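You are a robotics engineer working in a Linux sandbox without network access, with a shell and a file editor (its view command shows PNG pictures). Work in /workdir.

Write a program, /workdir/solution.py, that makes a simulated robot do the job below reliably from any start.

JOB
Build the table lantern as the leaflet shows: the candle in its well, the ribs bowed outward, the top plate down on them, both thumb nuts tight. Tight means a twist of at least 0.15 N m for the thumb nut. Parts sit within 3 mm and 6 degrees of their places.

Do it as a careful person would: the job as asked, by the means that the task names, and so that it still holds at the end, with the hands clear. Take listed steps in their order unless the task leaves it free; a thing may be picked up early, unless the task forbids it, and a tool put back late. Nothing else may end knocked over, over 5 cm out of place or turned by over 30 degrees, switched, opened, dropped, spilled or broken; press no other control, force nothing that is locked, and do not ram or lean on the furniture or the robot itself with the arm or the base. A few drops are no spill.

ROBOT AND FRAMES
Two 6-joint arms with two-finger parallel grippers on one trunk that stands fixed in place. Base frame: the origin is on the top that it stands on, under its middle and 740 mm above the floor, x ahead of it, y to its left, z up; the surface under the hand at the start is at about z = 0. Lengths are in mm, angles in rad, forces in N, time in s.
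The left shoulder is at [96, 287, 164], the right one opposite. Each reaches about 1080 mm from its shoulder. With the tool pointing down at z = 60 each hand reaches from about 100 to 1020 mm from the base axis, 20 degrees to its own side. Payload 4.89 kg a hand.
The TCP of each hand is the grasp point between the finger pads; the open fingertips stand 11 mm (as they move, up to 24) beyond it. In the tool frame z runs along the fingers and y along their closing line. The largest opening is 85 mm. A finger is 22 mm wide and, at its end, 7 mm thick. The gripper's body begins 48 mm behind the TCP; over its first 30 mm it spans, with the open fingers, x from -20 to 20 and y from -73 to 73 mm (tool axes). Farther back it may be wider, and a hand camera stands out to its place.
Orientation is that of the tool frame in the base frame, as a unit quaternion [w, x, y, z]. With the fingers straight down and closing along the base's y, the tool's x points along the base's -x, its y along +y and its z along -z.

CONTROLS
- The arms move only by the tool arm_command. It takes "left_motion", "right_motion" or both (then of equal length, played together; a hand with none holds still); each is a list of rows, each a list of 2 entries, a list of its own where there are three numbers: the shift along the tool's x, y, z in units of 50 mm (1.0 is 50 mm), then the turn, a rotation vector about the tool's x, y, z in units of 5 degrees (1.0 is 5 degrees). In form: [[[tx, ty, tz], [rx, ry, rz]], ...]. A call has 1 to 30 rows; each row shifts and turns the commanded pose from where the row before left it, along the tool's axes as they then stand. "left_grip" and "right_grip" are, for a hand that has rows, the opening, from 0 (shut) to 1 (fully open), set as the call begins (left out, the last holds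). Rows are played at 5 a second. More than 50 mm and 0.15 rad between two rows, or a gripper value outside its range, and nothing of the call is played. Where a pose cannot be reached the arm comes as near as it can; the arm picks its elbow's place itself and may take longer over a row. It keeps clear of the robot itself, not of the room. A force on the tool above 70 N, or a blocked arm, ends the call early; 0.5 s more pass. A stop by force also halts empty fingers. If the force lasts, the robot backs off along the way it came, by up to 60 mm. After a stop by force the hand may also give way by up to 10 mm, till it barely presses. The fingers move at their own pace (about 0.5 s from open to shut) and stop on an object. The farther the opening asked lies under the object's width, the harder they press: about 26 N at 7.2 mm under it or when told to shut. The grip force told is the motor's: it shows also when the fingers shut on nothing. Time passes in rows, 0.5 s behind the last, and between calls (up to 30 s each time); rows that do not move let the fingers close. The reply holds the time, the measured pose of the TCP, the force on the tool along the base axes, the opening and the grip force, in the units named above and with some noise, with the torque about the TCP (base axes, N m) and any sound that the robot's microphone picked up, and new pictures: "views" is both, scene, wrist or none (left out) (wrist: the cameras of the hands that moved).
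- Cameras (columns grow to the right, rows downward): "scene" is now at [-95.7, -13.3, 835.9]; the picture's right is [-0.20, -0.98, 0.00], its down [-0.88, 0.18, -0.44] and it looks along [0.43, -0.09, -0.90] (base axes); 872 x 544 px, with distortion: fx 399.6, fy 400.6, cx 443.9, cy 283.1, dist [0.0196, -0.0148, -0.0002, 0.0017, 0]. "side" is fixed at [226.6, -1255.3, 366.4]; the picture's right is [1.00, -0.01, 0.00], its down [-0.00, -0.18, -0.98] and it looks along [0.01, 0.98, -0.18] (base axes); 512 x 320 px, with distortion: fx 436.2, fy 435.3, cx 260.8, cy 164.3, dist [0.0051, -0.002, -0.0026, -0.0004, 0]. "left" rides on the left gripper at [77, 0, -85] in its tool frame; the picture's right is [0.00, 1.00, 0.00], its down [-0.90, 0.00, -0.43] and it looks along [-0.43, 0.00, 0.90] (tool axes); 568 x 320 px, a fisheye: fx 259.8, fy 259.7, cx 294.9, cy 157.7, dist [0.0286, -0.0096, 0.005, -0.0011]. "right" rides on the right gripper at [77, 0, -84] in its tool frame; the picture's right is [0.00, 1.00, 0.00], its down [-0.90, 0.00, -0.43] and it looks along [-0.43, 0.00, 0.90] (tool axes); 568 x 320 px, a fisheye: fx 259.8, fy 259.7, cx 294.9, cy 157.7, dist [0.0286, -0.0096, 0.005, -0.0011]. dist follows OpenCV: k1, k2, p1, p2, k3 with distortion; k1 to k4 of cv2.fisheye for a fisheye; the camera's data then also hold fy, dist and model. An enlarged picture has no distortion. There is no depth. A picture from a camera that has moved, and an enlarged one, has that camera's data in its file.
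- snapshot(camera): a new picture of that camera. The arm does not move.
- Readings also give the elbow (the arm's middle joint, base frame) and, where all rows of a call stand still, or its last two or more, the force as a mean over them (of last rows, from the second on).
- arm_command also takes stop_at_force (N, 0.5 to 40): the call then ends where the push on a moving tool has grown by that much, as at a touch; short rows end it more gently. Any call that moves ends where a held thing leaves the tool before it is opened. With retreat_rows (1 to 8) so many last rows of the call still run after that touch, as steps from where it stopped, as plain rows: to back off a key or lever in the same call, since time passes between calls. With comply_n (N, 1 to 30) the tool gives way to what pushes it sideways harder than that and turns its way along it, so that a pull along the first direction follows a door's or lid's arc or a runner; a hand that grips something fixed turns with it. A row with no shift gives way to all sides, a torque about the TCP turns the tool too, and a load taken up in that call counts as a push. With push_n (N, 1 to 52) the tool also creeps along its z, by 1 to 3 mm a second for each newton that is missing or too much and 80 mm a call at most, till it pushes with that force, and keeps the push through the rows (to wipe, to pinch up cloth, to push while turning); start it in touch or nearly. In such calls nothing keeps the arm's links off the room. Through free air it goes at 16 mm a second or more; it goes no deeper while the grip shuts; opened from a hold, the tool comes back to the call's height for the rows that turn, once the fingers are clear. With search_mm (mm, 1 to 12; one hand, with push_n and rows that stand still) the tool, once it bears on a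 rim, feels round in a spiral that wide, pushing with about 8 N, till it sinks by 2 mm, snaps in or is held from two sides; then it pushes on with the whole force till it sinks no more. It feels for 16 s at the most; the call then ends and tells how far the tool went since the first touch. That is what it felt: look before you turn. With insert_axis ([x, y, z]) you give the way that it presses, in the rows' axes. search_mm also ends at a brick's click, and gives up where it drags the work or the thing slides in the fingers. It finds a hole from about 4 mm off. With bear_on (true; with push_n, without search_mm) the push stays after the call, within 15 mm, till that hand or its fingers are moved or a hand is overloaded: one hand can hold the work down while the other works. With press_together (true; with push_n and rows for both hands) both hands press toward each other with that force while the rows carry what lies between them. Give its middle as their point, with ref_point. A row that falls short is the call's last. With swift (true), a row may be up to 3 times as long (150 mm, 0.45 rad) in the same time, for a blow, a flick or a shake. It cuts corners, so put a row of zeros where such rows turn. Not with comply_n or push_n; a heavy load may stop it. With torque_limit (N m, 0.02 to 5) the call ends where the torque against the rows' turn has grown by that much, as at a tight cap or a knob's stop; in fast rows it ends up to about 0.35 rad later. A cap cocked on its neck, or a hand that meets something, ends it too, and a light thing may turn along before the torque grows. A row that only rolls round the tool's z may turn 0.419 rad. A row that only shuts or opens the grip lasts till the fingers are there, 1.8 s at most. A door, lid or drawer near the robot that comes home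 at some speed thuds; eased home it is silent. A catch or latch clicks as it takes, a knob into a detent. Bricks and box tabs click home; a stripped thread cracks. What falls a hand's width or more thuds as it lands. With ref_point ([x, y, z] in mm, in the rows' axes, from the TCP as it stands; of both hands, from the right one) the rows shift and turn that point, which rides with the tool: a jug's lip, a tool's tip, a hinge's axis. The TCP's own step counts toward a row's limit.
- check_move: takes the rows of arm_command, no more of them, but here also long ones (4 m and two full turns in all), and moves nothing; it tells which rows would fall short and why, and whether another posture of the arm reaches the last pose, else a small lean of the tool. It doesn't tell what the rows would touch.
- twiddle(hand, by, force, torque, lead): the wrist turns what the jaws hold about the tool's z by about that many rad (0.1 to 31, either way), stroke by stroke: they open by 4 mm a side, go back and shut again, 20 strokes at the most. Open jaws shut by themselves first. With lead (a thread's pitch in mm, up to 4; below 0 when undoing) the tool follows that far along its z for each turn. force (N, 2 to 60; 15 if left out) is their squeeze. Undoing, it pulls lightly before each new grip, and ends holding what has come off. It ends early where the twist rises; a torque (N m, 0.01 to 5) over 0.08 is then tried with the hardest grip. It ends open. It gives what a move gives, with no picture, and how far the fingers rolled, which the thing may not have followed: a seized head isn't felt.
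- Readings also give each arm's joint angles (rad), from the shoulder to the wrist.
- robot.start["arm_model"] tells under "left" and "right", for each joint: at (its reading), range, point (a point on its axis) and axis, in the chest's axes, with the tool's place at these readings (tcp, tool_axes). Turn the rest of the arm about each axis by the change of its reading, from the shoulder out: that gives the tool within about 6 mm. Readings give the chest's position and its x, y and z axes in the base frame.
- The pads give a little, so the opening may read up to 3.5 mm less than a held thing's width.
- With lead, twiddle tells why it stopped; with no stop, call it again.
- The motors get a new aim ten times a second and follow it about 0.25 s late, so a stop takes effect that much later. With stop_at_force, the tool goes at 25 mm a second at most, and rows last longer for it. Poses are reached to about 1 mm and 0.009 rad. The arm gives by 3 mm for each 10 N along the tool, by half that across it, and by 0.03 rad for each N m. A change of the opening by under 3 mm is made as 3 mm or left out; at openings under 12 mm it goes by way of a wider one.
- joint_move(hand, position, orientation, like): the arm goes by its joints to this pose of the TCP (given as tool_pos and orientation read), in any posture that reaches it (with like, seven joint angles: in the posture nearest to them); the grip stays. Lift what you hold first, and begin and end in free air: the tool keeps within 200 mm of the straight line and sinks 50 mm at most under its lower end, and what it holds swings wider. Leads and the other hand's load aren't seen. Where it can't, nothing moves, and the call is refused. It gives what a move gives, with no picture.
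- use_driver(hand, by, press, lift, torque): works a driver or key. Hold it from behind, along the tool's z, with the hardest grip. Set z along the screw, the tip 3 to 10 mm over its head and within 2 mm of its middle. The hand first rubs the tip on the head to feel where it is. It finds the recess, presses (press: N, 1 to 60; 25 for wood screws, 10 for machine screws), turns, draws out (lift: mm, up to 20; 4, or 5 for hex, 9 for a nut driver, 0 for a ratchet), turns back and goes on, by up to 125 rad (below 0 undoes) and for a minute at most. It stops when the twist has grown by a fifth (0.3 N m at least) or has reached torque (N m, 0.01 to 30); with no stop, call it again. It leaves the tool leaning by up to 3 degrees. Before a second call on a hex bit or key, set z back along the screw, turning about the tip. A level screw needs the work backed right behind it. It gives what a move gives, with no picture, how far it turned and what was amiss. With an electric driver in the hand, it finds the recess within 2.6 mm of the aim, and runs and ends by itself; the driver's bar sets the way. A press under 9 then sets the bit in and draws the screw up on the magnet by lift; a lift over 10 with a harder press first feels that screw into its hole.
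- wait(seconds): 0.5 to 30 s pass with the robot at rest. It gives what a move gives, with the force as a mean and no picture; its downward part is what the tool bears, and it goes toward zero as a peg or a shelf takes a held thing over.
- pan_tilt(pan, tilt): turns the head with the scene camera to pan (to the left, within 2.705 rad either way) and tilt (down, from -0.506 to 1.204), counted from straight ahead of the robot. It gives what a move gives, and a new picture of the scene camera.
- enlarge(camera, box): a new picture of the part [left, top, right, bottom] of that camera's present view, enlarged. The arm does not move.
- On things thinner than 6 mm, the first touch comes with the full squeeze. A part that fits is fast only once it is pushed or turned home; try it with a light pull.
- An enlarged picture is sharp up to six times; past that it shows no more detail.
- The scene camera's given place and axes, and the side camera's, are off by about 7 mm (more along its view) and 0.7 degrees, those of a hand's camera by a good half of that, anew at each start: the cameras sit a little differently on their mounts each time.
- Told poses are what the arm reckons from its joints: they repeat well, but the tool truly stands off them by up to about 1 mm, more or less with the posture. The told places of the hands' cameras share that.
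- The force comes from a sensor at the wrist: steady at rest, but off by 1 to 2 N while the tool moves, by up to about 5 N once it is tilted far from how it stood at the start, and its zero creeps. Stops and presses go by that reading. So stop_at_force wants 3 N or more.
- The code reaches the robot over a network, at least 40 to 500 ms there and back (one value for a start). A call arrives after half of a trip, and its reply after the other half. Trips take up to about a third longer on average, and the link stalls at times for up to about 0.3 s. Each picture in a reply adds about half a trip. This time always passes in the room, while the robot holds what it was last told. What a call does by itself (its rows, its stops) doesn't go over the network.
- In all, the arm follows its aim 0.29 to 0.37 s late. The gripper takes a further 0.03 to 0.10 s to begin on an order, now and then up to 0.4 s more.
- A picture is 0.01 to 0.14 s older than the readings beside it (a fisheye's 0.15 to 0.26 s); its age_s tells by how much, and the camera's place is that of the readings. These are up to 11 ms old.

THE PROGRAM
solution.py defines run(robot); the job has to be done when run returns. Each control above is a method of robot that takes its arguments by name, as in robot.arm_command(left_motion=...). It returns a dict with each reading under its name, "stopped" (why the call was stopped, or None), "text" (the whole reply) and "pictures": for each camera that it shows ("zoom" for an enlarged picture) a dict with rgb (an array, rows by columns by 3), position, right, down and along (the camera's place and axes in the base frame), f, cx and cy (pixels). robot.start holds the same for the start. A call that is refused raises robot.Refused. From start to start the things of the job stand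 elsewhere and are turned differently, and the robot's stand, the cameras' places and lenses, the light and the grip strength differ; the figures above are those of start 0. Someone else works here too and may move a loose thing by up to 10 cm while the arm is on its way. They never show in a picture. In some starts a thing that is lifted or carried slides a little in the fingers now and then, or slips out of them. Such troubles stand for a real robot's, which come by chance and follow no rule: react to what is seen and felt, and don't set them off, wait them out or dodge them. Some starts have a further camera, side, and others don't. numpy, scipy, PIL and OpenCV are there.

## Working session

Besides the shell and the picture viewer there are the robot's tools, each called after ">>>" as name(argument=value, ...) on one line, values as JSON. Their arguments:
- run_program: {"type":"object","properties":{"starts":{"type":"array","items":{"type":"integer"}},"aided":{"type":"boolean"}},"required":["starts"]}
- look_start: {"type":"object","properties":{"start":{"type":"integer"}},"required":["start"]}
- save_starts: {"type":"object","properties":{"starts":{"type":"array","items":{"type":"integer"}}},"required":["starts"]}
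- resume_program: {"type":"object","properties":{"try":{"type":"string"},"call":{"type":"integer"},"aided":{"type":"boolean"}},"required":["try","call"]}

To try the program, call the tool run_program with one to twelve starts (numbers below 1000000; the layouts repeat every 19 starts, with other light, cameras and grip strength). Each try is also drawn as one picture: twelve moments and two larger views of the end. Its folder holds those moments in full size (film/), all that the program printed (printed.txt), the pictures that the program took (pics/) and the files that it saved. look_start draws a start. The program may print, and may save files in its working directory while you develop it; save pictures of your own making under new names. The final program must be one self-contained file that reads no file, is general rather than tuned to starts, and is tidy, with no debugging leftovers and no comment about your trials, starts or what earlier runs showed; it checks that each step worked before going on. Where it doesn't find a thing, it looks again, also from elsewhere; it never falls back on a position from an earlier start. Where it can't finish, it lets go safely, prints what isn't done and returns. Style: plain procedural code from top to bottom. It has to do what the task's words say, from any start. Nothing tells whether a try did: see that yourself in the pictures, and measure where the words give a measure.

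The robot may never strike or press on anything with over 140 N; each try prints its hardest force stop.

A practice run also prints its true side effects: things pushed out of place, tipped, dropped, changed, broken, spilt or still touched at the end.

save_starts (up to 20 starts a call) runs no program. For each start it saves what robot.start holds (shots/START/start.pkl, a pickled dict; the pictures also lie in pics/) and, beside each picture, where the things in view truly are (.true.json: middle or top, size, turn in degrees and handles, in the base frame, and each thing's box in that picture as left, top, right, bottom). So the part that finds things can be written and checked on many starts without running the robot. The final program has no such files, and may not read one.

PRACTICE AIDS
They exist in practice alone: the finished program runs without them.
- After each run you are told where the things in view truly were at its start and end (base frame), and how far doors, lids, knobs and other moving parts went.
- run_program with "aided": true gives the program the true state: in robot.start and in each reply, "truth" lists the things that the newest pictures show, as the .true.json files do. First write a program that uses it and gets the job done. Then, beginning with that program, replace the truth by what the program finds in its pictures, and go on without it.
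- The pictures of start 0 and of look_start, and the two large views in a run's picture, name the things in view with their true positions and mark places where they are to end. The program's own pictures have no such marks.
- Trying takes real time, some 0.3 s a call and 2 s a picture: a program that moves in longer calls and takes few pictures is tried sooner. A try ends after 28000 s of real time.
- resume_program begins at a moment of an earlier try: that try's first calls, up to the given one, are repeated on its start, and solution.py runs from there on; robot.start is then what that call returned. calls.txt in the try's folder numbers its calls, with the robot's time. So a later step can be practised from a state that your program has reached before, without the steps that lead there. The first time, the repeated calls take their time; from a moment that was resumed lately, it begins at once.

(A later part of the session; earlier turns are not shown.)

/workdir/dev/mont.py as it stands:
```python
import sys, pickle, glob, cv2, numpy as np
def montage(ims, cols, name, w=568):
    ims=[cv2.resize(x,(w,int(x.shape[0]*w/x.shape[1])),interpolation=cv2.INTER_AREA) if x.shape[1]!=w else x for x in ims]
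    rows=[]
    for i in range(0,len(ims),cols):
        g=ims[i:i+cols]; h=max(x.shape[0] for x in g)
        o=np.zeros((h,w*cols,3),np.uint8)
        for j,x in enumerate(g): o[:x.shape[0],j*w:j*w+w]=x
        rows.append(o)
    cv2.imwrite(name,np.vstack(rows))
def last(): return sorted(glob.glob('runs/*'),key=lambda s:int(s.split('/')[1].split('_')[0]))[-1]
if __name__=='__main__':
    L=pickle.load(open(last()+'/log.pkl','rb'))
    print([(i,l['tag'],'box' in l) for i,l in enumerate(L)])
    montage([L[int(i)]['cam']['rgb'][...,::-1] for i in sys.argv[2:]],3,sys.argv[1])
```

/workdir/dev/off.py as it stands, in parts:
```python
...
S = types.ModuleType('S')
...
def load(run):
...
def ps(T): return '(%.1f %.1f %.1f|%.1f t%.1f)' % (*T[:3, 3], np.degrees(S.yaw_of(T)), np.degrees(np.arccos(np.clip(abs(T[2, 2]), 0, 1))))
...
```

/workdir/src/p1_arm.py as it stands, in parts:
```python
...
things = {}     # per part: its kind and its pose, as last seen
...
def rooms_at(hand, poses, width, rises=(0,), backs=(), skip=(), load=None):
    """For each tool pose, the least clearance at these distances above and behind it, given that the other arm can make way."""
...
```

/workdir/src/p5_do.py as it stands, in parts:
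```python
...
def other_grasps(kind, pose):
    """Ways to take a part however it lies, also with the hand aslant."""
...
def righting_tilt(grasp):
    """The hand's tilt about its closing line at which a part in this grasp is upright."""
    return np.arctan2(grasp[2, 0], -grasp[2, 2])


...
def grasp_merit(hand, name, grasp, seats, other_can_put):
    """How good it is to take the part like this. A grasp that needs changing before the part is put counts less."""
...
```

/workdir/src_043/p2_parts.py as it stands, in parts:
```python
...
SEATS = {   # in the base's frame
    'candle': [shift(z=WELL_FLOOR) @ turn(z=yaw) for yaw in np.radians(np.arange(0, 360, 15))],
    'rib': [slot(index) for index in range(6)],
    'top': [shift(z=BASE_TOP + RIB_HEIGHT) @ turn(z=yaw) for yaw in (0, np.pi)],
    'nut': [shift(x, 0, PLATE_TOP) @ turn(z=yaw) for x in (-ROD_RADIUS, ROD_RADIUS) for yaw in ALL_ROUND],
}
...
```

```bash
cd /workdir && cat src/p5_do.py
```

```text
# ---------------------------------------------------------------- choosing a grasp

ENTRY = {'rib': TENON, 'top': ROD_TOP - BASE_TOP - RIB_HEIGHT, 'candle': BASE_TOP - WELL_FLOOR,
         'nut': ROD_TOP - PLATE_TOP}                             # how far it goes in, or down the rods
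PROUD = {'rib': 2.5, 'top': 2.5, 'candle': 2.5, 'nut': 9}        # how far above its seat it may stay when put
LOOK_FROM = {'rib': 75, 'top': 130, 'candle': 110, 'nut': 60}    # how far behind its grasp the hand looks at it
NUT_GRASP = shift(z=29) @ turn(z=np.pi / 12) @ DOWN


def opening(kind, grasp):
    return grip_width(kind, grasp) + {'rib': 11, 'top': 24, 'candle': 16, 'nut': 14}[kind]


def usual_grasps(kind):
    """Ways to take a standing part from above: the tool's pose in the part's frame."""
    if kind == 'rib':
        return [shift(out, 0, RIB_HEIGHT - depth) @ DOWN for out, depth in ((20, 15), (20, 10), (14, 2), (8, -7))]
    if kind == 'top':
        return [shift(z=36) @ turn(z=yaw) @ DOWN for yaw in (-np.pi / 2, np.pi / 2)]
    return [turn(z=yaw) @ (shift(z=40) @ DOWN if kind == 'candle' else above(NUT_GRASP, -3)) for yaw in ALL_ROUND]


def pinches(kind):
    """Where fingers can shut on a part: a point between them, their closing line, and how far they reach below the point."""
    if kind == 'rib':
        heights = np.array([5, 15, 30, 45, 56, 75, 90, 105, 115])
        middles = rib_line(0, heights)
        across = unit(np.cross([0, 1, 0], rib_line(0, heights + 1) - middles))
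        return ([(middle, [0, 1, 0], reach) for middle in middles for reach in (5, 14)]
                + [(middle, line, reach) for middle, line in zip(middles, across) for reach in (2, 8)])
    if kind == 'top':
        return [([0, 0, 36], [1, 0, 0], 24)]
    if kind == 'candle':
        return [([0, 0, z], line, reach) for line in polygon(1, 12)[:6] for z, reach in ((32, 15), (25, 8))]
    return [([0, 0, 10.5], line, reach) for line in polygon(1, 24)[1:12:2] for reach in (3.3, 8.5)]


def other_grasps(kind, pose):
    """Ways to take a part however it lies, also with the hand aslant."""
    grasps = []
    for point, line, reach in pinches(kind):
        for y in np.outer([1, -1], pose[:3, :3] @ line):
            z = unit(y[2] * y - UP)
            steep = shift(*apply(pose, point))
            steep[:3, :3] = np.c_[np.cross(y, z), y, z]
            for tilt in (0, 0.4, -0.4, 0.8, -0.8) if abs(y[2]) < 0.75 else ():
                aside = -11 * tilt / 0.8   # the more aslant, the more it is the finger's corner that reaches down
                grasp = inverse(pose) @ steep @ shift(z=reach - (11 - abs(aside)) * abs(np.sin(tilt))) @ turn(y=tilt)
                grasps.append(grasp @ shift(-aside, 0, -finger_tip(grip_width(kind, grasp))))
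    return grasps


def covered(name, seat):
    """Whether another part lies in this one's way into the seat."""
    own = placed(things['base']['pose'] @ seat, BALLS[things[name]['kind']])
    others = [placed(thing['pose'], BALLS[thing['kind']]) for other, thing in things.items() if other != name and 'seat' not in thing]
    return any((cdist(own[:, :2], balls[:, :2]) - own[:, 3:] - balls[:, 3]).min() < 0 for balls in others if balls[:, 2].max() > BASE_TOP)


def room_to_put(hand, name, grasp, seats):
    """The hand's clearance at each seat (in the base's frame). Parts are put only with the hand about upright."""
    if grasp[2, 2] > -0.93:
        return np.full(len(seats), -1000)
    goals = things['base']['pose'] @ np.array(seats) @ grasp
    spare = rooms_at(hand, goals, opening(things[name]['kind'], grasp), (0, 30, 80), skip=[name])
    return np.where([covered(name, seat) for seat in seats], -1000, spare)


def righting_tilt(grasp):
    """The hand's tilt about its closing line at which a part in this grasp is upright."""
    return np.arctan2(grasp[2, 0], -grasp[2, 2])


def passable(kind, grasp):
    """Whether the other hand can take the part over: a rib, if this grasp leaves its top free."""
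    return kind == 'rib' and grasp[2, 3] + finger_tip(6) * grasp[2, 2] < 65


def best_to_put(hand, name, seats):
    """The usual grasp with which this hand can best put the part, and its clearance then."""
    options = [(grasp, room_to_put(hand, name, grasp, seats).max()) for grasp in usual_grasps(things[name]['kind'])]
    return max(options, key=lambda option: min(option[1], 6) - option[0][2, 3] / 4 + 100 * (option[1] > 1))


def grasp_merit(hand, name, grasp, seats, other_can_put):
    """How good it is to take the part like this. A grasp that needs changing before the part is put counts less."""
    kind, goal = things[name]['kind'], things[name]['pose'] @ grasp
    take_room = rooms_at(hand, goal, opening(kind, grasp), (0, 30, 60), (20, 45, LOOK_FROM[kind]), [name])[0]
    if take_room < 1:
        return -np.inf
    lowest = goal[2, 3] + finger_tip(0) * goal[2, 2] - 11 * abs(goal[2, 0])
    merit = min(take_room, 15) / 3 - (lowest - things[name]['pose'][2, 3]) / 2 - effort(hand, behind(goal, 75))[0] / 2
    put_room = room_to_put(hand, name, grasp, seats).max()
    if put_room > 1 and (kind != 'nut' or grasp[2, 2] < -0.99):
        return merit + min(put_room, 6)
    if kind != 'rib':
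        return merit - 20 - 6 * righting_tilt(grasp)**2
    if passable(kind, grasp):
        return merit - 50 + 30 * other_can_put + 10 * goal[2, 2]**2 - abs(grasp[2, 3] - 45) / 10
    return -np.inf if standing(things[name]['pose']) else merit - 80


def choose(kind, seats, whim):
    """The part to take next, with the hand and the grasp. The larger the whim, the more the choice is left to chance."""
    fallen = [name for name in loose(kind) if not standing(things[name]['pose'])]
    rounds = [(fallen, True), ([name for name in loose(kind) if name not in fallen], False), (loose(kind), True)]
    can_put = {hand: kind == 'rib' and best_to_put(hand, loose(kind)[0], vacant(kind))[1] > 1 for hand in HANDS}
    for names, aslant in rounds:
        options = [(grasp_merit(hand, name, grasp, seats, can_put[OTHER[hand]]) + whim * dice.normal(), hand, name, grasp) for name in names
                   for grasp in (other_grasps(kind, things[name]['pose']) if aslant else usual_grasps(kind)) for hand in HANDS]
        for merit, hand, name, grasp in sorted(options, key=lambda option: -option[0])[:8]:
            goal = things[name]['pose'] @ grasp
            if merit > -np.inf and plan(hand, behind(goal, LOOK_FROM[kind]), [goal, above(goal, 60)], opening(kind, grasp)):
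                return hand, name, grasp
    raise Trouble(f'neither hand can get at the {kind}')


# ---------------------------------------------------------------- taking and putting

def align(robot, hand, goal, tool=None, point=(0, 0, 0)):
    """Nudges the hand until a point of the tool's frame stands where it is to be at the goal pose."""
    for _ in range(5):
        pose = tool_pose(hand)
        if tool is not None:
            pose[:3, :3] = tool[:3, :3]
        error = apply(goal, point) - apply(pose, point)
        if (abs(error) < [0.55, 0.55, 0.9]).all():
            break
        slide(robot, hand, shift(*error * 0.8) @ arms[hand]['aim'], 10)


def grab(robot, hand, name, grasp):
    """Goes to a part, looks at it and shuts the fingers on it."""
    arm, kind = arms[hand], things[name]['kind']
    goal, width = things[name]['pose'] @ grasp, opening(kind, grasp)
    set_fingers(robot, hand, width)
    passed = arms[OTHER[hand]]['load'] == name
    go(robot, hand, behind(goal, LOOK_FROM[kind]), [goal] if passed else [goal, above(goal, 60)], alone=passed)
    examine(robot, hand, name)
    goal = things[name]['pose'] @ grasp
    if rooms_at(hand, goal, width, backs=(20, 50), skip=[name])[0] < 0:
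        raise Trouble(f'no room to take the {name}')
    slide(robot, hand, behind(goal, 50))
    align(robot, hand, behind(goal, 50))
    if slide(robot, hand, behind(arm['aim'], -50), 8, stop_at_force=10) and apart(tool_pose(hand), goal)[0] > 3:
        things[name]['lost'] = True
        raise Trouble(f'the fingers met something on the way to the {name}')
    set_fingers(robot, hand, 0)
    hold = inverse(tool_pose(hand)) @ things[name]['pose']
    arm.update(load=name, hold=shift(y=-(hold @ grasp)[1, 3]) @ hold, mishaps=0)


def take(robot, hand, name, grasp):
    grab(robot, hand, name, grasp)
    check_load(robot, hand)
    slide(robot, hand, above(arms[hand]['aim'], 15), 4)
    slide(robot, hand, above(arms[hand]['aim'], 45), 15)


def let_go(robot, hand):
    """Opens the fingers round the part, and draws them off it."""
    arm = arms[hand]
    kind = things[arm['load']]['kind']
    arm['load'] = None
    set_fingers(robot, hand, opening(kind, inverse(arm['hold'])))
    slide(robot, hand, behind(arm['aim'], 40), 10)
    slide(robot, hand, behind(arm['aim'], LOOK_FROM[kind] - 40))


def line_up(robot, hand, seat):
    """Brings the part to just above where it enters its seat (in the base's frame)."""
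    arm = arms[hand]
    name = arm['load']
    kind = things[name]['kind']

    def goal(height):
        pose = things['base']['pose'] @ seat @ inverse(arm['hold'])
        if rooms_at(hand, pose, grip_width(kind, inverse(arm['hold'])), skip=[name])[0] < -1:
            raise Trouble(f'no room to put the {name} as it sits in the fingers')
        return above(pose, ENTRY[kind] + height)

    for height in (8, 2):
        check_load(robot, hand)
        examine_lantern(robot, hand)
        slide(robot, hand, goal(height), 10)
    tool = check_load(robot, hand)
    align(robot, hand, goal(2), tool, arm['hold'][:3, 3])


def put(robot, hand, seat):
    """Lowers the part into its seat until it is felt and seen to be in."""
    arm = arms[hand]
    name = arm['load']
    kind = things[name]['kind']
    goal = above(things['base']['pose'] @ seat, ENTRY[kind]) @ inverse(arm['hold'])
    beside = [above(goal, 45) @ shift(y=aside) for aside in (9, -9)]   # from where the seat shows next to the part
    go(robot, hand, beside[np.minimum(rooms_at(hand, beside, arm['width'], load=load_balls(hand)), 8).argmax()], [goal])
    for offset in ((0, 0), (0, 0), (1.8, 0), (-1.8, 0), (0, 1.5), (0, -1.5), (3.5, 0), (-3.5, 0)):
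        line_up(robot, hand, seat @ shift(*offset))
        touched = slide(robot, hand, above(arm['aim'], -ENTRY[kind] - 10), 1.5, stop_at_force=6)
        check_load(robot, hand)
        height = things[name]['pose'][2, 3] - seat[2, 3]
        if touched and height < PROUD[kind]:
            return
        slide(robot, hand, above(arm['aim'], ENTRY[kind] + 20 - height), 5)
    raise Trouble(f'the {name} does not go home')


def take_note_of_seat(name):
    """Counts a part as installed if, as last seen, it sits in a vacant seat."""
    thing = things[name]
    kind = thing['kind']
    placing = inverse(things['base']['pose']) @ thing['pose']
    for seat in vacant(kind):
        off = inverse(seat) @ placing
        turned = abs(yaw_of(nearest_turn(off, kind, np.eye(4))))
        if np.hypot(*off[:2, 3]) < 2.5 and abs(off[2, 3]) < PROUD[kind] and off[2, 2] > np.cos(0.08) and (turned < 0.08 or kind == 'nut'):
            thing['seat'] = seat @ shift(z=off[2, 3]) @ turn(z=yaw_of(off)) if kind == 'nut' else seat
            thing['pose'] = things['base']['pose'] @ thing['seat']
            return


def check_seat(robot, hand, name):
    """Makes sure that a part that was let go sits in its seat."""
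    thing = things[name]
    thing['lost'] = True
    examine_lantern(robot, hand)
    thing['pose'], sure = measure(robot, hand, name, [2, 2, 3, 0.03, 0.03, 0.03], 2)
    if sure:
        thing['lost'] = False
        take_note_of_seat(name)
    if 'seat' not in thing:
        raise Trouble(f'the {name} does not sit right')


# ---------------------------------------------------------------- changing a grasp

def set_down(robot, hand):
    """Sets the part down on a free spot of the table: upright if it can stand and the grasp allows it, or else lying."""
    arm = arms[hand]
    name = arm['load']
    kind, grasp = things[name]['kind'], inverse(arm['hold'])
    upright = righting_tilt(grasp)
    tilts = (upright, upright - np.sign(upright) * np.pi / 2, 0)[kind == 'rib':]
    tool = turn(y=next(tilt for tilt in tilts if abs(tilt) < 1)) @ DOWN
    load = placed(arm['hold'], BALLS[kind])
    outer = placed(tool, np.vstack([load, with_radius(rectangle(22, arm['width'], finger_tip(0)), 0)]))
    tool = shift(*-outer[:, :2].mean(0), -(outer[:, 2] - outer[:, 3]).min()) @ tool
    middle = things['base']['pose'][:3, 3]
    spots = ground((120, 520, middle[1] - 330, middle[1] + 330), 25, 0).reshape(-1, 3)
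    balls = obstacles(hand)
    free = np.minimum((cdist(spots, balls[:, :3]) - balls[:, 3]).min(1), (room['walls'] - spots[:, :2]).min(1))
    merits = np.minimum(free, SIZE[kind] + 75) - 0.1 * np.linalg.norm(spots - [330, middle[1], 0], axis=1)
    for index in np.argsort(3 * dice.normal(size=len(spots)) - merits)[:80]:
        goals = np.array([shift(*spots[index]) @ turn(z=yaw) @ tool for yaw in ALL_ROUND])
        spare = rooms_at(hand, goals, opening(kind, grasp), (6, 60), (40, LOOK_FROM[kind]), [name], load)
        goal = goals[(np.minimum(spare, 20) - effort(hand, goals)).argmax()]
        routes = spare.max() > 8 and plan(hand, above(goal, 60), [above(goal, 6)])
        if routes:
            drive(robot, routes)
            slide(robot, hand, above(goal, -40), 3, stop_at_force=5)
            return let_go(robot, hand)
    raise Trouble(f'nowhere to set the {name} down')


def hand_over(robot, giver):
    """Passes a rib to the other hand, which takes it by its top."""
    taker, name = OTHER[giver], arms[giver]['load']
    held = inverse(arms[giver]['hold'])
    grasp = best_to_put(taker, name, vacant('rib'))[0]
    between = unit(held[:3, 2] + grasp[:3, 2])
    tipped = turn(*unit(np.cross(UP, between)) * np.arccos(-between[2])) @ shift(-16, 0, -RIB_HEIGHT / 2)
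    middle = things['base']['pose'][:3, 3]
    spots = np.vstack([ground((230, 480, middle[1] - 300, middle[1] + 301), 75, z).reshape(-1, 3) for z in (130, 220, 310)])
    poses = np.array([shift(*spot) @ turn(z=yaw) @ tipped for spot in spots for yaw in ALL_ROUND])
    poses = poses[rooms_at(taker, poses @ grasp, 17, (0, 40), [LOOK_FROM['rib']], [name]) > 12]
    poses = poses[rooms_at(giver, poses @ held, 33, backs=[LOOK_FROM['rib']], load=load_balls(giver)) > 12]
    merits = (np.minimum(np.linalg.norm(poses[:, :2, 3] - middle[:2], axis=1), 200) - poses[:, 2, 3]) / 60
    merits += 0.3 * dice.normal(size=len(poses)) - effort(giver, poses @ held) / 2
    for pose in poses[np.argsort(-merits)]:
        joints = joints_for(taker, [behind(pose @ grasp, back) for back in (0, 40, LOOK_FROM['rib'])])
        spare = clearance(taker, joints, arm_balls(giver, joints_for(giver, pose @ held)[0]), 17)
        routes = (spare > [0, 12, 12]).all() and plan(giver, pose @ held)
        if routes:
            drive(robot, routes)
            check_load(robot, giver)
            grab(robot, taker, name, grasp)
            if not holds(taker):
                raise Trouble(f'the {taker} hand has missed the {name}')
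            let_go(robot, giver)
            check_load(robot, taker)
            return
    raise Trouble(f'the hands cannot meet to pass the {name}')


def install(robot, whim, kind):
    """Takes a part of this kind and puts it into a vacant seat, or changes the grasp on it first."""
    seats = vacant(kind, SEATS[kind][:3] if kind == 'rib' else None) or vacant(kind)   # the ribs of one side come first
    if not any(arms[hand]['load'] for hand in HANDS):
        take(robot, *choose(kind, seats, whim))
    hand = next(hand for hand in HANDS if arms[hand]['load'])
    arm = arms[hand]
    name, grasp = arm['load'], inverse(arm['hold'])
    if arm['mishaps'] > 1 or room_to_put(hand, name, grasp, seats).max() <= 0:
        seats = vacant(kind)
    spare = room_to_put(hand, name, grasp, seats)
    if arm['mishaps'] < 3 and spare.max() > 0:
        merits = np.minimum(spare, 6) - effort(hand, things['base']['pose'] @ np.array(seats) @ grasp) / 10
        put(robot, hand, seats[(merits + (spare > 0) * whim * dice.random(len(seats))).argmax()])
        let_go(robot, hand)
        check_seat(robot, hand, name)
    elif arm['mishaps'] < 3 and passable(kind, grasp) and best_to_put(OTHER[hand], name, seats)[1] > 1:
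        hand_over(robot, hand)
    else:
        set_down(robot, hand)


# ---------------------------------------------------------------- the nuts

def note_nut(name, pose):
    """Takes the height and the turn of a nut on its rod from this pose."""
    thing = things[name]
    placing = inverse(things['base']['pose']) @ pose
    thing['seat'] = shift(*thing['seat'][:2, 3], placing[2, 3]) @ turn(z=yaw_of(placing))
    thing['pose'] = things['base']['pose'] @ thing['seat']


def grip_nut(robot, hand, name, like):
    """Shuts the fingers on two flats of a nut that is on its rod, with the hand turned about like this."""
    thing = things[name]
    pose, sure = measure(robot, hand, name, [2, 2, 3, 0.01, 0.01, 0.2], 2)
    if not sure:
        things['top']['lost'] = True
        things[name] = dict(kind='nut', pose=thing['pose'], lost=True)
        raise Trouble(f'cannot see the {name} on its rod')
    note_nut(name, pose)
    thing['pose'] = level(pose)
    carry_along(name)
    goal = nearest_turn(thing['pose'], 'nut', like @ inverse(NUT_GRASP)) @ NUT_GRASP
    slide(robot, hand, goal, 10)
    align(robot, hand, goal)
    set_fingers(robot, hand, 0)
    if abs(readings[hand + '_width'] - grip_width('nut', NUT_GRASP)) > 4:
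        raise Trouble(f'the fingers have missed the {name}')


def free_stroke(hand, name):
    """The longest run of poses through which this hand can roll while it holds the nut."""
    joints = joints_for(hand, things[name]['pose'] @ NUT_GRASP)[0]
    poses = posture(hand, [[*joints[:5], arms[hand]['side'] * roll] for roll in np.linspace(-2.6, 2.85, 21)])[0]
    free = rooms_at(hand, poses, 39, (0, 60), skip=[name]) > 1
    return poses[max((run[free[run]] for run in np.split(np.arange(len(free)), np.flatnonzero(~free))), key=len)]


def screw_down(robot, whim, name):
    """Screws a nut down its rod, stroke by stroke, until it meets the top plate."""
    thing = things[name]
    strokes = {hand: free_stroke(hand, name) for hand in HANDS}
    hand = max(HANDS, key=lambda hand: len(strokes[hand]) - effort(hand, thing['pose'] @ NUT_GRASP)[0] + 3 * whim * dice.normal())
    if len(strokes[hand]) < 6:
        raise Trouble(f'no room to turn the {name}')
    arm, (first, last) = arms[hand], wrist_roll(hand, strokes[hand][[0, -1]])
    set_fingers(robot, hand, 39)
    go(robot, hand, above(strokes[hand][0], 60), strokes[hand][::2])
    examine_lantern(robot, hand)
    for _ in range(int(75 / (last - first))):
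        grip_nut(robot, hand, name, arm['aim'])
        hold, near = inverse(tool_pose(hand)) @ thing['pose'], thing['pose'][2, 3] < PLATE_TOP + 1.7
        stopped = roll(robot, hand, last, 0.15 if near else 0.3, push_n=3 if near else 6, torque_limit=0.1)
        note_nut(name, tool_pose(hand) @ hold)
        set_fingers(robot, hand, 39)
        if stopped and near:
            thing['down'] = True
            slide(robot, hand, above(arm['aim'], 60), 15)
            return examine_lantern(robot, hand)
        slide(robot, hand, above(arm['aim'], 2))
        roll(robot, hand, first)
    raise Trouble(f'the {name} does not run down')


def working_poses(name, whim):
    """Ways to tighten a nut, the best first: the hand that turns it, the pose from which it does,
    and the pose in which the other hand bears on the top plate."""
    nut, top = things[name]['pose'], things['top']['pose']
    side = -np.sign((inverse(top) @ nut)[0, 3])
    rests = np.array([shift(*spot) @ turn(z=heading) @ turn(y=tilt) @ DOWN @ turn(z=spin) @ shift(z=-finger_tip(0))
                      for spot in apply(top, [[28 * side, 48, 6], [28 * side, -48, 6]])
                      for heading in ALL_ROUND for tilt in (0.35, 0.55, 0.75) for spin in ALL_ROUND[::3]])
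    grips = np.array([level(nut) @ turn(z=-yaw) @ NUT_GRASP for yaw in ALL_ROUND])
    options = []
    for hand in HANDS:
        other = OTHER[hand]
        alone = rooms_at(other, rests, 0, (25, 200))
        free, alone = rests[alone > 5], alone[alone > 5]
        joints, rolls = joints_for(other, above(free, 25)), wrist_roll(hand, grips)
        spare = np.array([clearance(other, joints, arm_balls(hand, posture), 0) for posture in joints_for(hand, grips)])
        spare = np.min([np.roll(spare, -step, 0) for step in range(-1, 5)], axis=0)
        spare[(rolls < -2.7) | (rolls > 1.1) | (rooms_at(hand, grips, 39, (3, 60), skip=[name]) < 0)] = -1
        for rest, gap, gaps in zip(free, alone, spare.T):
            if gaps.max() > 5:
                merit = min(gaps.max(), 35) + min(gap, 20) - 15 * rest[2, 2] - effort(other, rest)[0] + 3 * whim * dice.normal()
                options.append((merit, hand, grips[gaps.argmax()], rest))
    return [option[1:] for option in sorted(options, key=lambda option: -option[0])]


def tighten(robot, whim, name):
    """One hand bears on the top plate, so that the lantern cannot turn, while the other twists the nut tight."""
    for hand in HANDS:
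        set_fingers(robot, hand, 39)
    options = working_poses(name, whim)
    if not options:
        raise Trouble(f'the hands cannot both get at the {name}')
    hand, grip, rest = options[0]
    other = OTHER[hand]
    set_fingers(robot, other, 0)
    go(robot, hand, above(grip, 60), [grip])
    examine_lantern(robot, hand)
    go(robot, other, above(rest, 25), alone=True)
    if not slide(robot, other, above(rest, -8), 2, stop_at_force=5):
        raise Trouble('the fingers do not find the top plate')
    slide(robot, other, above(arms[other]['aim'], -4), 1)
    for twist in (0.24, 0.24, 0.24, 0.2, 0.2, 0.17):
        grip_nut(robot, hand, name, grip)
        reply = note(robot.twiddle(hand=hand, by=1.5, lead=PITCH, torque=twist, force=60))
        arms[hand].update(aim=tool_pose(hand), width=readings[hand + '_width'])
        set_fingers(robot, hand, 39)
        slide(robot, hand, above(arms[hand]['aim'], 60), 15)
        if 'rose to the torque asked for' in reply['text'].lower() + (reply['stopped'] or ''):
            things[name]['tight'] = True
            slide(robot, other, above(arms[other]['aim'], 30), 10)
            return
    raise Trouble(f'the {name} does not get tight')


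# ---------------------------------------------------------------- the job

def free_hands(robot):
    """Notes what has been dropped, opens the empty hands and lifts both."""
    for hand in HANDS:
        arm = arms[hand]
        if arm['load'] and not holds(hand):
            things[arm['load']]['lost'] = True
            arm['load'] = None
        if not arm['load'] and readings[hand + '_gripper_force'] > 5 and readings[hand + '_width'] > 2:
            set_fingers(robot, hand, min(readings[hand + '_width'] + 14, 85))
    for hand in sorted(HANDS, key=lambda hand: arms[hand]['load'] is not None):
        arm = arms[hand]
        if not arm['load'] and arm['aim'][2, 2] > -0.95 and rooms_at(hand, behind(arm['aim'], 50), arm['width'])[0] > 0:
            slide(robot, hand, behind(arm['aim'], 50), 15)
        rise(robot, hand, min(arm['aim'][2, 3] + 180, 280))
        if not arm['load'] and clearance(hand, joints_now(hand), obstacles(hand, joints_now(OTHER[hand])), 85)[0] > 10:
            set_fingers(robot, hand, 85)


def recover(robot):
    """After a mishap: frees the hands, and finds whatever has been dropped or moved."""
    free_hands(robot)
    for hand in HANDS:
        arms[hand]['mishaps'] += 1
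    held = [arms[hand]['load'] for hand in HANDS]
    for name in [name for name in things if things[name].get('lost') and name not in held]:
        find_again(robot, name)
        if 'seat' not in things[name]:
            take_note_of_seat(name)


def clear_away(robot, whim):
    """Sets down whatever is still held, and takes the hands clear."""
    for thing in things.values():
        thing['lost'] = False
    free_hands(robot)
    for hand in HANDS:
        if arms[hand]['load']:
            set_down(robot, hand)
            return False
    return True


def persist(robot, step, *arguments):
    """Repeats a step until it says that it is done, and puts things right after each mishap. Returns whether it is done."""
    mishaps, upset = 0, False
    for _ in range(16):
        try:
            if upset:
                recover(robot)
            upset = False
            if step(robot, max(mishaps - 1, 0), *arguments):
                return True
        except (Trouble, robot.Refused) as trouble:
            print(trouble)
            mishaps, upset = mishaps + 1, True
    return False


def to_do():
    """The steps that are left, in the leaflet's order: words for each, its function and what it deals with."""
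    seated = [thing['kind'] for thing in things.values() if 'seat' in thing]
    steps = [(f'putting a {kind} in its place', install, kind)
             for kind in ('candle', 'rib', 'top', 'nut') for _ in range(PARTS[kind] - seated.count(kind))]
    for words, step, mark in (('screwing down', screw_down, 'down'), ('tightening', tighten, 'tight')):
        steps += [(f'{words} {name}', step, name) for name in ('nut 1', 'nut 2') if mark not in things.get(name, {})]
    return steps


def make_headway(robot, whim, left):
    """Does the next step, unless fewer than so many are left. Returns whether that is so by then."""
    if len(to_do()) >= left:
        _, step, subject = to_do()[0]
        step(robot, whim, subject)
    return len(to_do()) < left


def run(robot):
    get_ready(robot)
    going = persist(robot, survey)
    while going and to_do():
        going = persist(robot, make_headway, len(to_do()))
    persist(robot, clear_away)
    print('Not done: ' + ', '.join(step[0] for step in to_do()) if to_do() else 'The lantern is built.')
```

```bash
cd /workdir && cat dev/off.py && cat dev/t19.py && cat dev/debug.py && cat dev/lg.sh && cat dev/mkstate.py
```

```text
import sys, pickle, glob, cv2, numpy as np, time, types
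np.set_printoptions(suppress=True, precision=2, linewidth=200)
S = types.ModuleType('S')
src = ''.join(open(f).read() for f in sorted(glob.glob('/workdir/src/p*.py')))
exec(compile(src, 'src', 'exec'), S.__dict__)
sys.path.insert(0, '/workdir/dev')
from mont import montage
def load(run):
    L = pickle.load(open(glob.glob(f'/workdir/runs/{run}*')[0] + '/log.pkl', 'rb'))
    stream = glob.glob(f'/workdir/runs/{run}*')[0] + '/log.stream'
    if 'fits' not in L:
        L['fits'], L['spots'], V = [], [], {}
        with open(stream, 'rb') as f:
            while f.peek(1):
                tag, n, e = pickle.load(f)
                if tag == 'view': e['rgb'] = cv2.imdecode(e.pop('png'), 1); V[n] = e
                else: e['views'] = [V[i] for i in e['views']]; L[tag].append(e)
    for k in ('arms', 'room', 'things'):
        getattr(S, k).clear(); getattr(S, k).update(L[k])
    return L
def use(e):
    for h in S.HANDS: S.arms[h]['mount'] = e['mount'][h]
    if 'room' in e:
        S.room.clear(); S.room.update({k: (dict(v) if isinstance(v, dict) else np.copy(v)) for k, v in e['room'].items()})
def ps(T): return '(%.1f %.1f %.1f|%.1f t%.1f)' % (*T[:3, 3], np.degrees(S.yaw_of(T)), np.degrees(np.arccos(np.clip(abs(T[2, 2]), 0, 1))))
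def show(m): return ' '.join('%.2f(%d %d|%d)' % (s, *p[:2, 3], np.degrees(S.yaw_of(p))) for s, p in m)
def draw(view, kind, pose, balls=np.zeros((0, 4)), size=568):
    im = np.ascontiguousarray(view['rgb'][..., ::-1]); k = size / im.shape[1]
    im = cv2.resize(im, None, fx=k, fy=k, interpolation=cv2.INTER_CUBIC)
    f = S.find_edges(view, S.eye_of(view), S.EDGES[kind], pose, balls, 0.6)
    if f is not None:
        px = S.project(view, S.apply(pose, f[0])); ok = f[4] & (abs(((px - f[1]) * f[2]).sum(1) / f[3]) < 0.3)
        for p, o in zip(px, ok): cv2.circle(im, tuple(np.round(((p + 0.5) * k - 0.5) * 16).astype(int)), 20, (0, 255, 0) if o else (0, 0, 255), -1, cv2.LINE_AA, 4)
    return im
import sys; sys.path.insert(0,'/workdir/dev')
from off import *
import copy
def state(L, call):
    for d,v in zip((S.arms,S.things,S.room,S.readings), copy.deepcopy(L['states'][call])): d.clear(); d.update(v)
L=load('044_start131')
state(L,629)
a=S.arms['right']; g=S.inverse(a['hold']); print(g, S.righting_tilt(g), a['width'], ps(a['aim']))
print({k: v[:, :3].mean(0) for k,v in S.room['fixed'].items()}, S.room['floor'])
ra=S.rooms_at; pl=S.plan
def r2(*a,**k):
    r=ra(*a,**k); print(ps(a[1][0]), r.max().round(1), end=' ; '); return r
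def p2(*a,**k):
    r=pl(*a,**k); print('plan', r is not None); return r
S.rooms_at=r2; S.plan=p2
S.drive=lambda *a: print('drive'); S.slide=lambda *a,**k: None; S.let_go=lambda *a: None
try: S.set_down(None,'right')
except Exception as e: print(e)


# ================= development logging (not part of the program)
import pickle, copy, time as _time, traceback as _tb
np.set_printoptions(suppress=True, precision=2, linewidth=200)
_states = {}
_log = open('log.txt', 'w', buffering=1)
class _Store:
    '''keeps entries on disk; each picture once'''
    seen = {}
    def __init__(s, tag): s.tag, s.n = tag, 0
    def __len__(s): return s.n
    def append(s, e):
        vs = []
        for v in e['views']:
            if '_id' not in v:
                v['_id'] = _Store.seen['n'] = _Store.seen.get('n', 0) + 1
                pickle.dump(('view', v['_id'], dict({k: x for k, x in v.items() if k not in ('tones', 'rgb')}, png=cv2.imencode('.png', v['rgb'])[1])), _disk)
            vs.append(v['_id'])
        pickle.dump((s.tag, s.n, dict(e, views=vs)), _disk); _disk.flush(); s.n += 1
_disk = open('log.stream', 'wb')
_fits, _spots = _Store('fits'), _Store('spots')
_depth, _calls, _scores, _quiet, _truth = [0], [0], [], [0], {}
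def _p(*a): print('%4d %4.0f' % (_calls[0], readings.get('clock', 0)) + ' ' * _depth[0], *a, file=_log)
def _ps(T): return '(%.1f %.1f %.1f|%.1f t%.1f)' % (*T[:3, 3], np.degrees(yaw_of(T)), np.degrees(np.arccos(np.clip(abs(T[2, 2]), 0, 1))))
def _short(a):
    if isinstance(a, np.ndarray): return _ps(a) if a.shape == (4, 4) else str(a) if a.size < 7 else '..'
    if isinstance(a, (list, tuple)): return '[' + ' '.join(map(_short, a)) + ']' if len(a) < 7 else '[%d]' % len(a)
    if isinstance(a, (float, np.floating)): return '%.2f' % a
    if isinstance(a, (str, int, bool, np.bool_)) or a is None: return str(a)
    return ''
def _trace(name):
    f = globals().get(name)
    if f is None: return
    def g(*a, **k):
        if name in DUMP_STATE: _states[_calls[0]] = copy.deepcopy(({h: dict(a, lens=dict(a['lens'], rgb=None)) for h, a in arms.items()}, things, room, {k: v for k, v in readings.items() if k != 'truth'}))
        _p(name, *map(_short, a)); _depth[0] += 1
        try:
            r = f(*a, **k)
            if r is not None: _p('->', _short(r))
            return r
        except Trouble as e:
            if not hasattr(e, 'seen'): e.seen = 1; _p('TROUBLE', e)
            raise
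        finally: _depth[0] -= 1
    globals()[name] = g
for _n in TRACE: _trace(_n)
_fit = fit_edges
def fit_edges(views, kind, guess, slack, reach, *a, **k):
    r = _fit(views, kind, guess, slack, reach, *a, **k)
    if _quiet[0] == 2: _tmp.append(dict(views=views, kind=kind, guess=guess, slack=slack, reach=reach, a=a, k=k, r=r, mount={h: arms[h]['mount'] for h in HANDS}))
    if _quiet[0]: return r
    d = inverse(guess) @ r[0]
    _p('fit#%d' % len(_fits), kind, '%.2f' % r[1], _ps(r[0]), d[:3, 3], np.degrees(rotvec(d)))
    _fits.append(dict(views=views, kind=kind, guess=guess, slack=slack, reach=reach, a=a, k=k, r=r, mount={h: arms[h]['mount'] for h in HANDS}))
    return r
_spot = spot
def spot(views, kind, count, *a, **k):
    r = _spot(views, kind, count, *a, **k)
    _p('spot#%d' % len(_spots), kind, len(views))
    _scores[:] = [s for s, p in r]
    _spots.append(dict(views=list(views), kind=kind, count=count, a=a, room=copy.deepcopy(room), mount={h: arms[h]['mount'] for h in HANDS}))
    return r
_confirm = confirm
def confirm(views, kind, pose):
    _quiet[0] = 1; r = _confirm(views, kind, pose); _quiet[0] = 0
    sc = _scores.pop(0) if _scores else 0
    if sc + 2 * r[1] > LIKELY[kind] - 0.25: _p('  cand %.2f+%.2f=%.2f' % (sc, r[1], sc + 2 * r[1]), _ps(r[0]), '' if sc + 2 * r[1] > LIKELY[kind] else 'no')
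    return r
_check = check_load
def check_load(robot, hand):
    _quiet[0] = 2; h0 = arms[hand]['hold']; _tmp.clear()
    try: return _check(robot, hand)
    finally:
        _quiet[0] = 0
        if _tmp:
            f = max(_tmp, key=lambda f: f['r'][1]); d = inverse(h0) @ arms[hand]['hold']
            _p(' load#%d' % len(_fits), f['kind'], '%.2f (first %.2f)' % (f['r'][1], _tmp[0]['r'][1]), _ps(things[arms[hand]['load']]['pose']), d[:3, 3], np.degrees(rotvec(d)), 'SLID' if abs(d[2, 3]) > 2 else ''); _fits.append(f)
_tmp = []
_map = map_room
def map_room(views):
    _spots.append(dict(views=list(views), kind='room', room=copy.deepcopy(room), mount={h: arms[h]['mount'] for h in HANDS}))
    r = _map(views)
    _p('room#%d' % (len(_spots) - 1), room['walls'], [k[-1] for k in room['fixed'] if 'leaflet' in k], *['%.2f(%d %d|%d)' % (s, *p[:2, 3], np.degrees(yaw_of(p))) for s, p in r or []])
    return r
_play = play
def play(robot, hand, poses, **k):
    r = _play(robot, hand, poses, **k)
    if r or any('grip' not in x for x in k): _p('play', hand, k, _ps(tool_pose(hand)), 'short', (tool_pose(hand) - poses[-1])[:3, 3], 'F', readings[hand + '_ft_force'], 'w', readings[hand + '_width'], (r or '')[:150])
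    return r
class _Robot:
    def __init__(s, robot): s.robot = robot; s.start = robot.start; s.Refused = robot.Refused
    def __getattr__(s, n):
        def f(**k):
            try: r = getattr(s.robot, n)(**k)
            finally: _calls[0] += 1
            if n in ('twiddle',) or 'search_mm' in k or 'torque_limit' in k:
                h = k.get('hand') or ('left' if 'left_motion' in k else 'right'); _p(n, {a: b for a, b in k.items() if 'motion' not in a}, r[h + '_tool_pos'], 'roll', r[h + '_joint angles'][-1], 'F', r['left_ft_force'], r['right_ft_force'], 'T', r[h + '_wrist_torque'][2], r[h + '_gripper_force'], '|'.join(l for l in r['text'].split('\n') if not l.startswith(('left', 'right', 'chest', 'head', 'clock')))[:130])
            if 'truth' in r: _truth[_calls[0]] = r['truth']
            return r
        return f
_sift = sift
def sift(views, name, *a):
    r = _sift(views, name, *a); kind = things[name]['kind']; c = (r[1] @ shift(*MIDDLE[kind]))[:, :3, 3]
    _p('sift#%d' % len(_spots), len(views), *['%.2f(%d %d %d t%d)' % (r[0][k], *c[k], np.degrees(np.arccos(r[1][k, 2, 2].clip(-1, 1)))) for k in distinct(c, 30, 3)])
    _spots.append(dict(views=list(views), name=name, a=a, room=copy.deepcopy(room), things=copy.deepcopy(things), mount={h: arms[h]['mount'] for h in HANDS}, best=r[1][0]))
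    return r
_make_out = make_out
def make_out(views, name, rough):
    _quiet[0] = 1
    try: r = _make_out(views, name, rough)
    finally: _quiet[0] = 0
    _p('made out#%d' % len(_fits), name, '%.2f' % r[1], _ps(r[0]), 'axis', r[0][:3, 2])
    _fits.append(dict(views=views, rough=rough, name=name, things=copy.deepcopy(things), room=copy.deepcopy(room), kind=things[name]['kind'], r=r, a=(screens(name),), mount={h: arms[h]['mount'] for h in HANDS}))
    return r
_run = run
_calls[0] = globals().get('FIRST_CALL', 0)
def run(robot):
    t = _time.time()
    try: _run(_Robot(robot))
    except Exception: print('\n'.join(l[:150] for l in _tb.format_exc().split('\n') if '^^' not in l and '~~' not in l and ', in g' not in l and 'f(*a' not in l)[-500:], file=_log); print(_tb.format_exc().split('\n')[-2])
    _p('end; real', round(_time.time() - t), 'cpu', round(_time.process_time()), 'MB', __import__('resource').getrusage(0).ru_maxrss // 1024)
    pickle.dump(dict(arms=arms, room=room, things=things, calls=_calls[0], states=_states, truth=_truth), open('log.pkl', 'wb'))
#!/bin/bash
# compact log of a run
f=$(ls -d /workdir/runs/$1*/ | head -1)log.txt
grep -v "  -> \|choose\|cand \|spot#\|search \| room[ #]" $f | grep -v "fit#[0-9]* base 0.[89]\|fit#[0-9]* base 1.0\|fit#[0-9]* rods\|load#[0-9]* rib 0.[89]. (first 0.[89]\|stop_at_force.: 10.*w [0-9.]* $" | cut -c1-${2:-150}
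# usage: mkstate.py RUN [CALL]  -> dev/state.py with the program's state at that call (default: the end)
import sys, pickle, zlib, base64, glob, numpy as np
L = pickle.load(open(glob.glob(f'/workdir/runs/{sys.argv[1]}*')[0] + '/log.pkl', 'rb'))
print('states at', list(L['states']), 'end', L['calls'])
call = int(sys.argv[2]) if len(sys.argv) > 2 else L['calls']
st = L['states'][call][:3] if call != L['calls'] else (L['arms'], L['things'], L['room'])
for a in st[0].values(): a['lens'] = dict(a['lens'], rgb=np.zeros((320, 568, 3), np.uint8))
open('/workdir/dev/state.py', 'w').write(f'''
FIRST_CALL = {call}
def restore(robot):
    import pickle, zlib, base64
    for d, v in zip((arms, things, room), pickle.loads(zlib.decompress(base64.b64decode({base64.b64encode(zlib.compress(pickle.dumps(st)))!r})))): d.update(v)
    note(robot.wait(seconds=0.5))
''')
```

```bash
cd /workdir && dev/lg.sh 045_start154 170 | head -70
```

```text
   6   10 calibrate  right [  ]
  22   35 calibrate  left [8]
  38   58 take  left candle (0.0 0.0 40.0|30.0 t0.0)
  41   80  fit#14 candle 0.96 (461.9 221.9 -0.0|-0.0 t0.0) [-1.22 -0.26 -0.02] [-0.02  0.01  0.  ]
  47   89   load#15 candle 0.85 (first 0.85) (461.6 222.1 0.1|-0.0 t0.0) [-0.28 -0.12  0.17] [-0.07  0.23  0.  ] 
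  49   93 put  left (0.0 0.0 6.0|-165.0 t0.0)
  50   95  DROP candle way (348.7 180.3 99.2|0.0 t0.2)
  52   98  TROUBLE dropped
  52   98 recover 
  55  103  find_again  candle
  55  103   look_over  [348.62 180.22   0.  ] 300 [0.   0.52 1.05]
  57  108   look_over  [348.62 180.22   0.  ] 300 [2.09 2.62 3.14]
  59  112   look_over  [348.62 180.22   0.  ] 300 [4.19 4.71 5.24]
  61  118   sift#8 3 0.73(457 196 18 t90)
  61  118   look_over  [457.95 196.24  18.9 ] 229.45 [1.05 1.57 2.09]
  64  131   look_over  [457.95 196.24  18.9 ] 229.45 [3.14 3.67 4.19]
  66  134   look_over  [457.95 196.24  18.9 ] 229.45 [5.24 5.76 0.  ]
  68  140   sift#9 3 0.91(455 197 19 t87)
  68  140   made out#16 candle 0.79 (422.0 190.7 19.0|9.2 t90.0) axis [ 0.99  0.16 -0.  ]
  68  140 take  right candle (10.4 -0.0 35.9|-0.0 t67.1)
  71  152  fit#17 candle 0.89 (422.0 190.7 19.0|8.1 t89.9) [-0.06 -0.02  0.01] [-0.01 -0.02  0.  ]
  76  160   load#18 candle 0.77 (first 0.67) (421.1 190.6 20.2|12.5 t89.6) [ 1.22 -0.1  -0.93] [ 0.02 -0.31  0.  ] 
  78  165 set_down  right
  80  174  play right {'stop_at_force': 5} (179.6 -49.4 30.5|-179.8 t22.5) short [ 0.31 -0.09 41.15] F [0.2, 0.0, 0.6] w 37.6 stopped in row 23 (right hand): the force on
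  80  174  let_go  right
  83  179 take  right candle (10.4 -0.0 35.9|-0.0 t67.0)
  86  182  fit#19 candle 0.90 (143.7 -48.2 19.9|-140.4 t90.0) [-0.2  -1.14  0.94] [-0.04 -0.02  0.  ]
  90  190   load#20 candle 0.86 (first 0.86) (143.2 -48.4 19.6|157.6 t89.9) [-0.25  0.12 -0.49] [ 0.18  0.02 -0.01] 
  92  194 set_down  right
  94  200  play right {'stop_at_force': 5} (176.9 -24.2 31.2|-179.8 t23.0) short [-1.62  0.   40.5 ] F [-0.2, -0.6, 1.4] w 37.6 stopped in row 23 (right hand): the force 
  94  200  let_go  right
  97  205 take  right candle (10.4 0.0 35.9|-0.0 t67.0)
 100  208  fit#21 candle 0.91 (141.6 -31.7 19.3|-153.4 t90.0) [-0.13  7.32  0.69] [-0.15 -0.02 -0.  ]
 104  215   load#22 candle 0.82 (first 0.74) (141.0 -31.6 20.1|13.0 t89.6) [ 0.75 -0.04 -0.6 ] [-0.05 -0.45 -0.01] 
 106  220 set_down  right
 108  227  play right {'stop_at_force': 5} (180.3 -24.4 30.4|-179.7 t22.5) short [ 0.6  -0.15 41.12] F [-0.2, -0.4, 0.5] w 37.2 stopped in row 22 (right hand): the force 
 108  227  let_go  right
 111  232 take  right candle (10.4 0.0 35.9|-0.0 t67.0)
 114  235  fit#23 candle 0.84 (143.4 -24.4 19.8|-101.4 t90.0) [-0.26  0.03  0.37] [ 0.07 -0.02  0.  ]
 118  242   load#24 candle 0.86 (first 0.86) (142.7 -24.2 19.4|-120.3 t89.9) [-0.38  0.05 -0.63] [ 0.03  0.03 -0.01] 
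 120  246 set_down  right
 122  252  play right {'stop_at_force': 5} (179.7 -73.9 30.5|179.9 t23.3) short [ 0.75  0.27 40.3 ] F [0.3, 0.0, 1.4] w 37.2 stopped in row 22 (right hand): the force on 
 122  252  let_go  right
 125  257 take  right candle (10.4 -0.0 35.8|-0.0 t67.3)
 128  261  fit#25 candle 0.93 (143.5 -74.0 19.4|48.3 t89.8) [-0.04  0.26  0.33] [ 0.01 -0.01  0.  ]
 132  268   load#26 candle 0.88 (first 0.85) (143.2 -74.5 19.3|75.2 t89.9) [-0.08  0.14 -0.34] [ 0.26  0.04 -0.  ] 
 134  273 set_down  right
 136  280  play right {'stop_at_force': 5} (203.9 -98.9 30.2|-179.9 t23.1) short [-0.53  0.25 40.2 ] F [0.0, -0.2, 1.3] w 37.2 stopped in row 23 (right hand): the force o
 136  280  let_go  right
 139  285 take  right candle (10.4 -0.0 35.8|-0.0 t67.2)
 142  289  fit#27 candle 0.92 (167.3 -99.1 19.2|55.6 t89.8) [-0.08 -0.1   0.49] [-0.17 -0.02  0.  ]
 146  296   load#28 candle 0.82 (first 0.76) (167.1 -99.7 19.1|69.8 t89.9) [-0.08  0.13 -0.26] [0.29 0.02 0.  ] 
 148  301 set_down  right
 150  308  play right {'stop_at_force': 5} (177.7 -24.4 30.2|180.0 t23.0) short [-0.97 -0.24 40.14] F [0.1, -0.1, 0.9] w 37.2 stopped in row 23 (right hand): the force on
 150  308  let_go  right
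 153  313 take  right candle (10.4 -0.0 35.8|-0.0 t67.2)
 156  316  fit#29 candle 0.92 (142.1 -26.2 19.3|71.3 t89.9) [0.09 1.58 0.57] [-0.03 -0.   -0.  ]
 160  323   load#30 candle 0.77 (first 0.69) (141.0 -26.2 20.4|44.9 t89.5) [ 1.08  0.14 -1.05] [ 0.08 -0.3   0.  ] 
 162  328 set_down  right
 164  335  play right {'stop_at_force': 5} (179.5 -48.5 30.6|180.0 t22.6) short [ 0.19  0.57 41.13] F [-0.3, -0.7, 0.5] w 37.6 stopped in row 23 (right hand): the force o
 164  335  let_go  right
 167  339 take  right candle (10.4 0.0 35.8|-0.0 t67.3)
 170  343  fit#31 candle 0.92 (143.5 -43.3 20.0|15.7 t89.8) [-0.22 -5.41  0.96] [-0.23 -0.03  0.  ]
 174  350   load#32 candle 0.83 (first 0.83) (142.9 -44.1 19.6|37.7 t89.8) [-0.4   0.09 -0.64] [ 0.18 -0.02  0.  ] 
 176  355 set_down  right
 178  361  play right {'stop_at_force': 5} (179.5 -49.1 30.7|180.0 t23.1) short [ 0.09  0.1  40.47] F [0.1, -0.6, 0.1] w 37.6 stopped in row 23 (right hand): the force on
 178  361  let_go  right
 181  366 take  right candle (10.4 -0.0 35.8|-0.0 t67.3)
 184  370  fit#33 candle 0.92 (142.6 -44.5 19.6|13.7 t89.8) [-0.04 -4.67  0.14] [-0.06 -0.01  0.  ]
 189  378   load#34 candle 0.84 (first 0.84) (142.3 -44.5 19.6|29.8 t89.9) [ 0.02  0.03 -0.28] [-0.01  0.03 -0.  ] 
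```

```bash
cd /workdir && cat >> dev/off.py <<'E'
import copy
def state(L, call):
    for d,v in zip((S.arms,S.things,S.room,S.readings), copy.deepcopy(L['states'][call])): d.clear(); d.update(v)
E
cat > dev/t20.py <<'E'
import sys; sys.path.insert(0,'/workdir/dev')
from off import *
L=load('045_start154'); print(list(L['states']))
state(L,68)
T=S.things['candle']['pose']
for g in S.other_grasps('candle',T):
    if abs(g[2,1])>0.01 or abs((T@g)[2,1])>0.1: continue
    goal=T@g
    print(ps(goal), 'right %.2f'%S.righting_tilt(g), [ (S.rooms_at(h,goal,54,(0,),(),['candle'])[0].round(1), S.rooms_at(h,goal,54,(0,30,60),(20,45,110),['candle'])[0].round(1), round(S.grasp_merit(h,'candle',g,S.SEATS['candle'],False),1)) for h in S.HANDS])
E
python3 dev/t20.py | sed 's/np.float64//g'
```

```text
[38, 52, 68, 83, 97, 111, 125, 139, 153, 167, 181, 196, 210, 224, 238, 252, 266]
(453.6 195.8 26.9|9.2 t0.0) right 1.57 [((20.2), (20.2), (-23.4)), ((20.2), (20.2), (-22.7))]
(449.8 195.2 29.4|9.2 t22.9) right 1.97 [((18.6), (18.6), (-32.3)), ((22.3), (22.3), (-31.5))]
(457.4 196.4 29.4|9.2 t22.9) right 1.17 [((-18.5), (-18.5), -inf), ((-18.5), (-18.5), -inf)]
(444.9 194.4 27.9|9.2 t45.8) right 2.37 [((-33.4), (-33.4), -inf), ((-29.3), (-29.3), -inf)]
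(462.3 197.2 27.9|9.2 t45.8) right 0.77 [((-53.1), (-53.1), -inf), ((-59.2), (-59.2), -inf)]
(453.6 195.8 26.9|-170.8 t0.0) right -1.57 [((43.2), (43.2), (-23.3)), ((43.2), (43.2), (-21.9))]
(457.4 196.4 29.4|-170.8 t22.9) right -1.17 [((19.0), (19.0), (-16.6)), ((19.0), (19.0), (-15.8))]
(449.8 195.2 29.4|-170.8 t22.9) right -1.97 [((10.8), (10.4), (-33.7)), ((10.8), (10.4), (-32.3))]
(462.3 197.2 27.9|-170.8 t45.8) right -0.77 [((-53.1), (-53.1), -inf), ((-59.2), (-59.2), -inf)]
(444.9 194.4 27.9|-170.8 t45.8) right -2.37 [((-33.4), (-33.4), -inf), ((-29.3), (-29.3), -inf)]
(446.7 194.7 34.0|9.2 t0.0) right 1.57 [((29.5), (29.5), (-26.9)), ((29.5), (29.5), (-26.2))]
(442.9 194.1 36.4|9.2 t22.9) right 1.97 [((21.4), (21.4), (-35.8)), ((21.4), (21.4), (-35.0))]
(450.5 195.3 36.4|9.2 t22.9) right 1.17 [((-12.8), (-12.8), -inf), ((-12.8), (-12.8), -inf)]
(438.0 193.3 34.9|9.2 t45.8) right 2.37 [((-35.8), (-35.8), -inf), ((-26.1), (-26.1), -inf)]
(455.4 196.1 34.9|9.2 t45.8) right 0.77 [((-45.8), (-45.8), -inf), ((-50.1), (-50.1), -inf)]
(446.7 194.7 34.0|-170.8 t0.0) right -1.57 [((36.5), (36.5), (-26.8)), ((36.5), (36.5), (-25.4))]
(450.5 195.3 36.4|-170.8 t22.9) right -1.17 [((28.8), (28.8), (-20.1)), ((28.8), (28.8), (-19.3))]
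(442.9 194.1 36.4|-170.8 t22.9) right -1.97 [((10.4), (10.4), (-37.2)), ((10.4), (10.4), (-35.8))]
(455.4 196.1 34.9|-170.8 t45.8) right -0.77 [((-45.8), (-45.8), -inf), ((-50.1), (-50.1), -inf)]
(438.0 193.3 34.9|-170.8 t45.8) right -2.37 [((-35.8), (-35.8), -inf), ((-26.1), (-26.1), -inf)]
```

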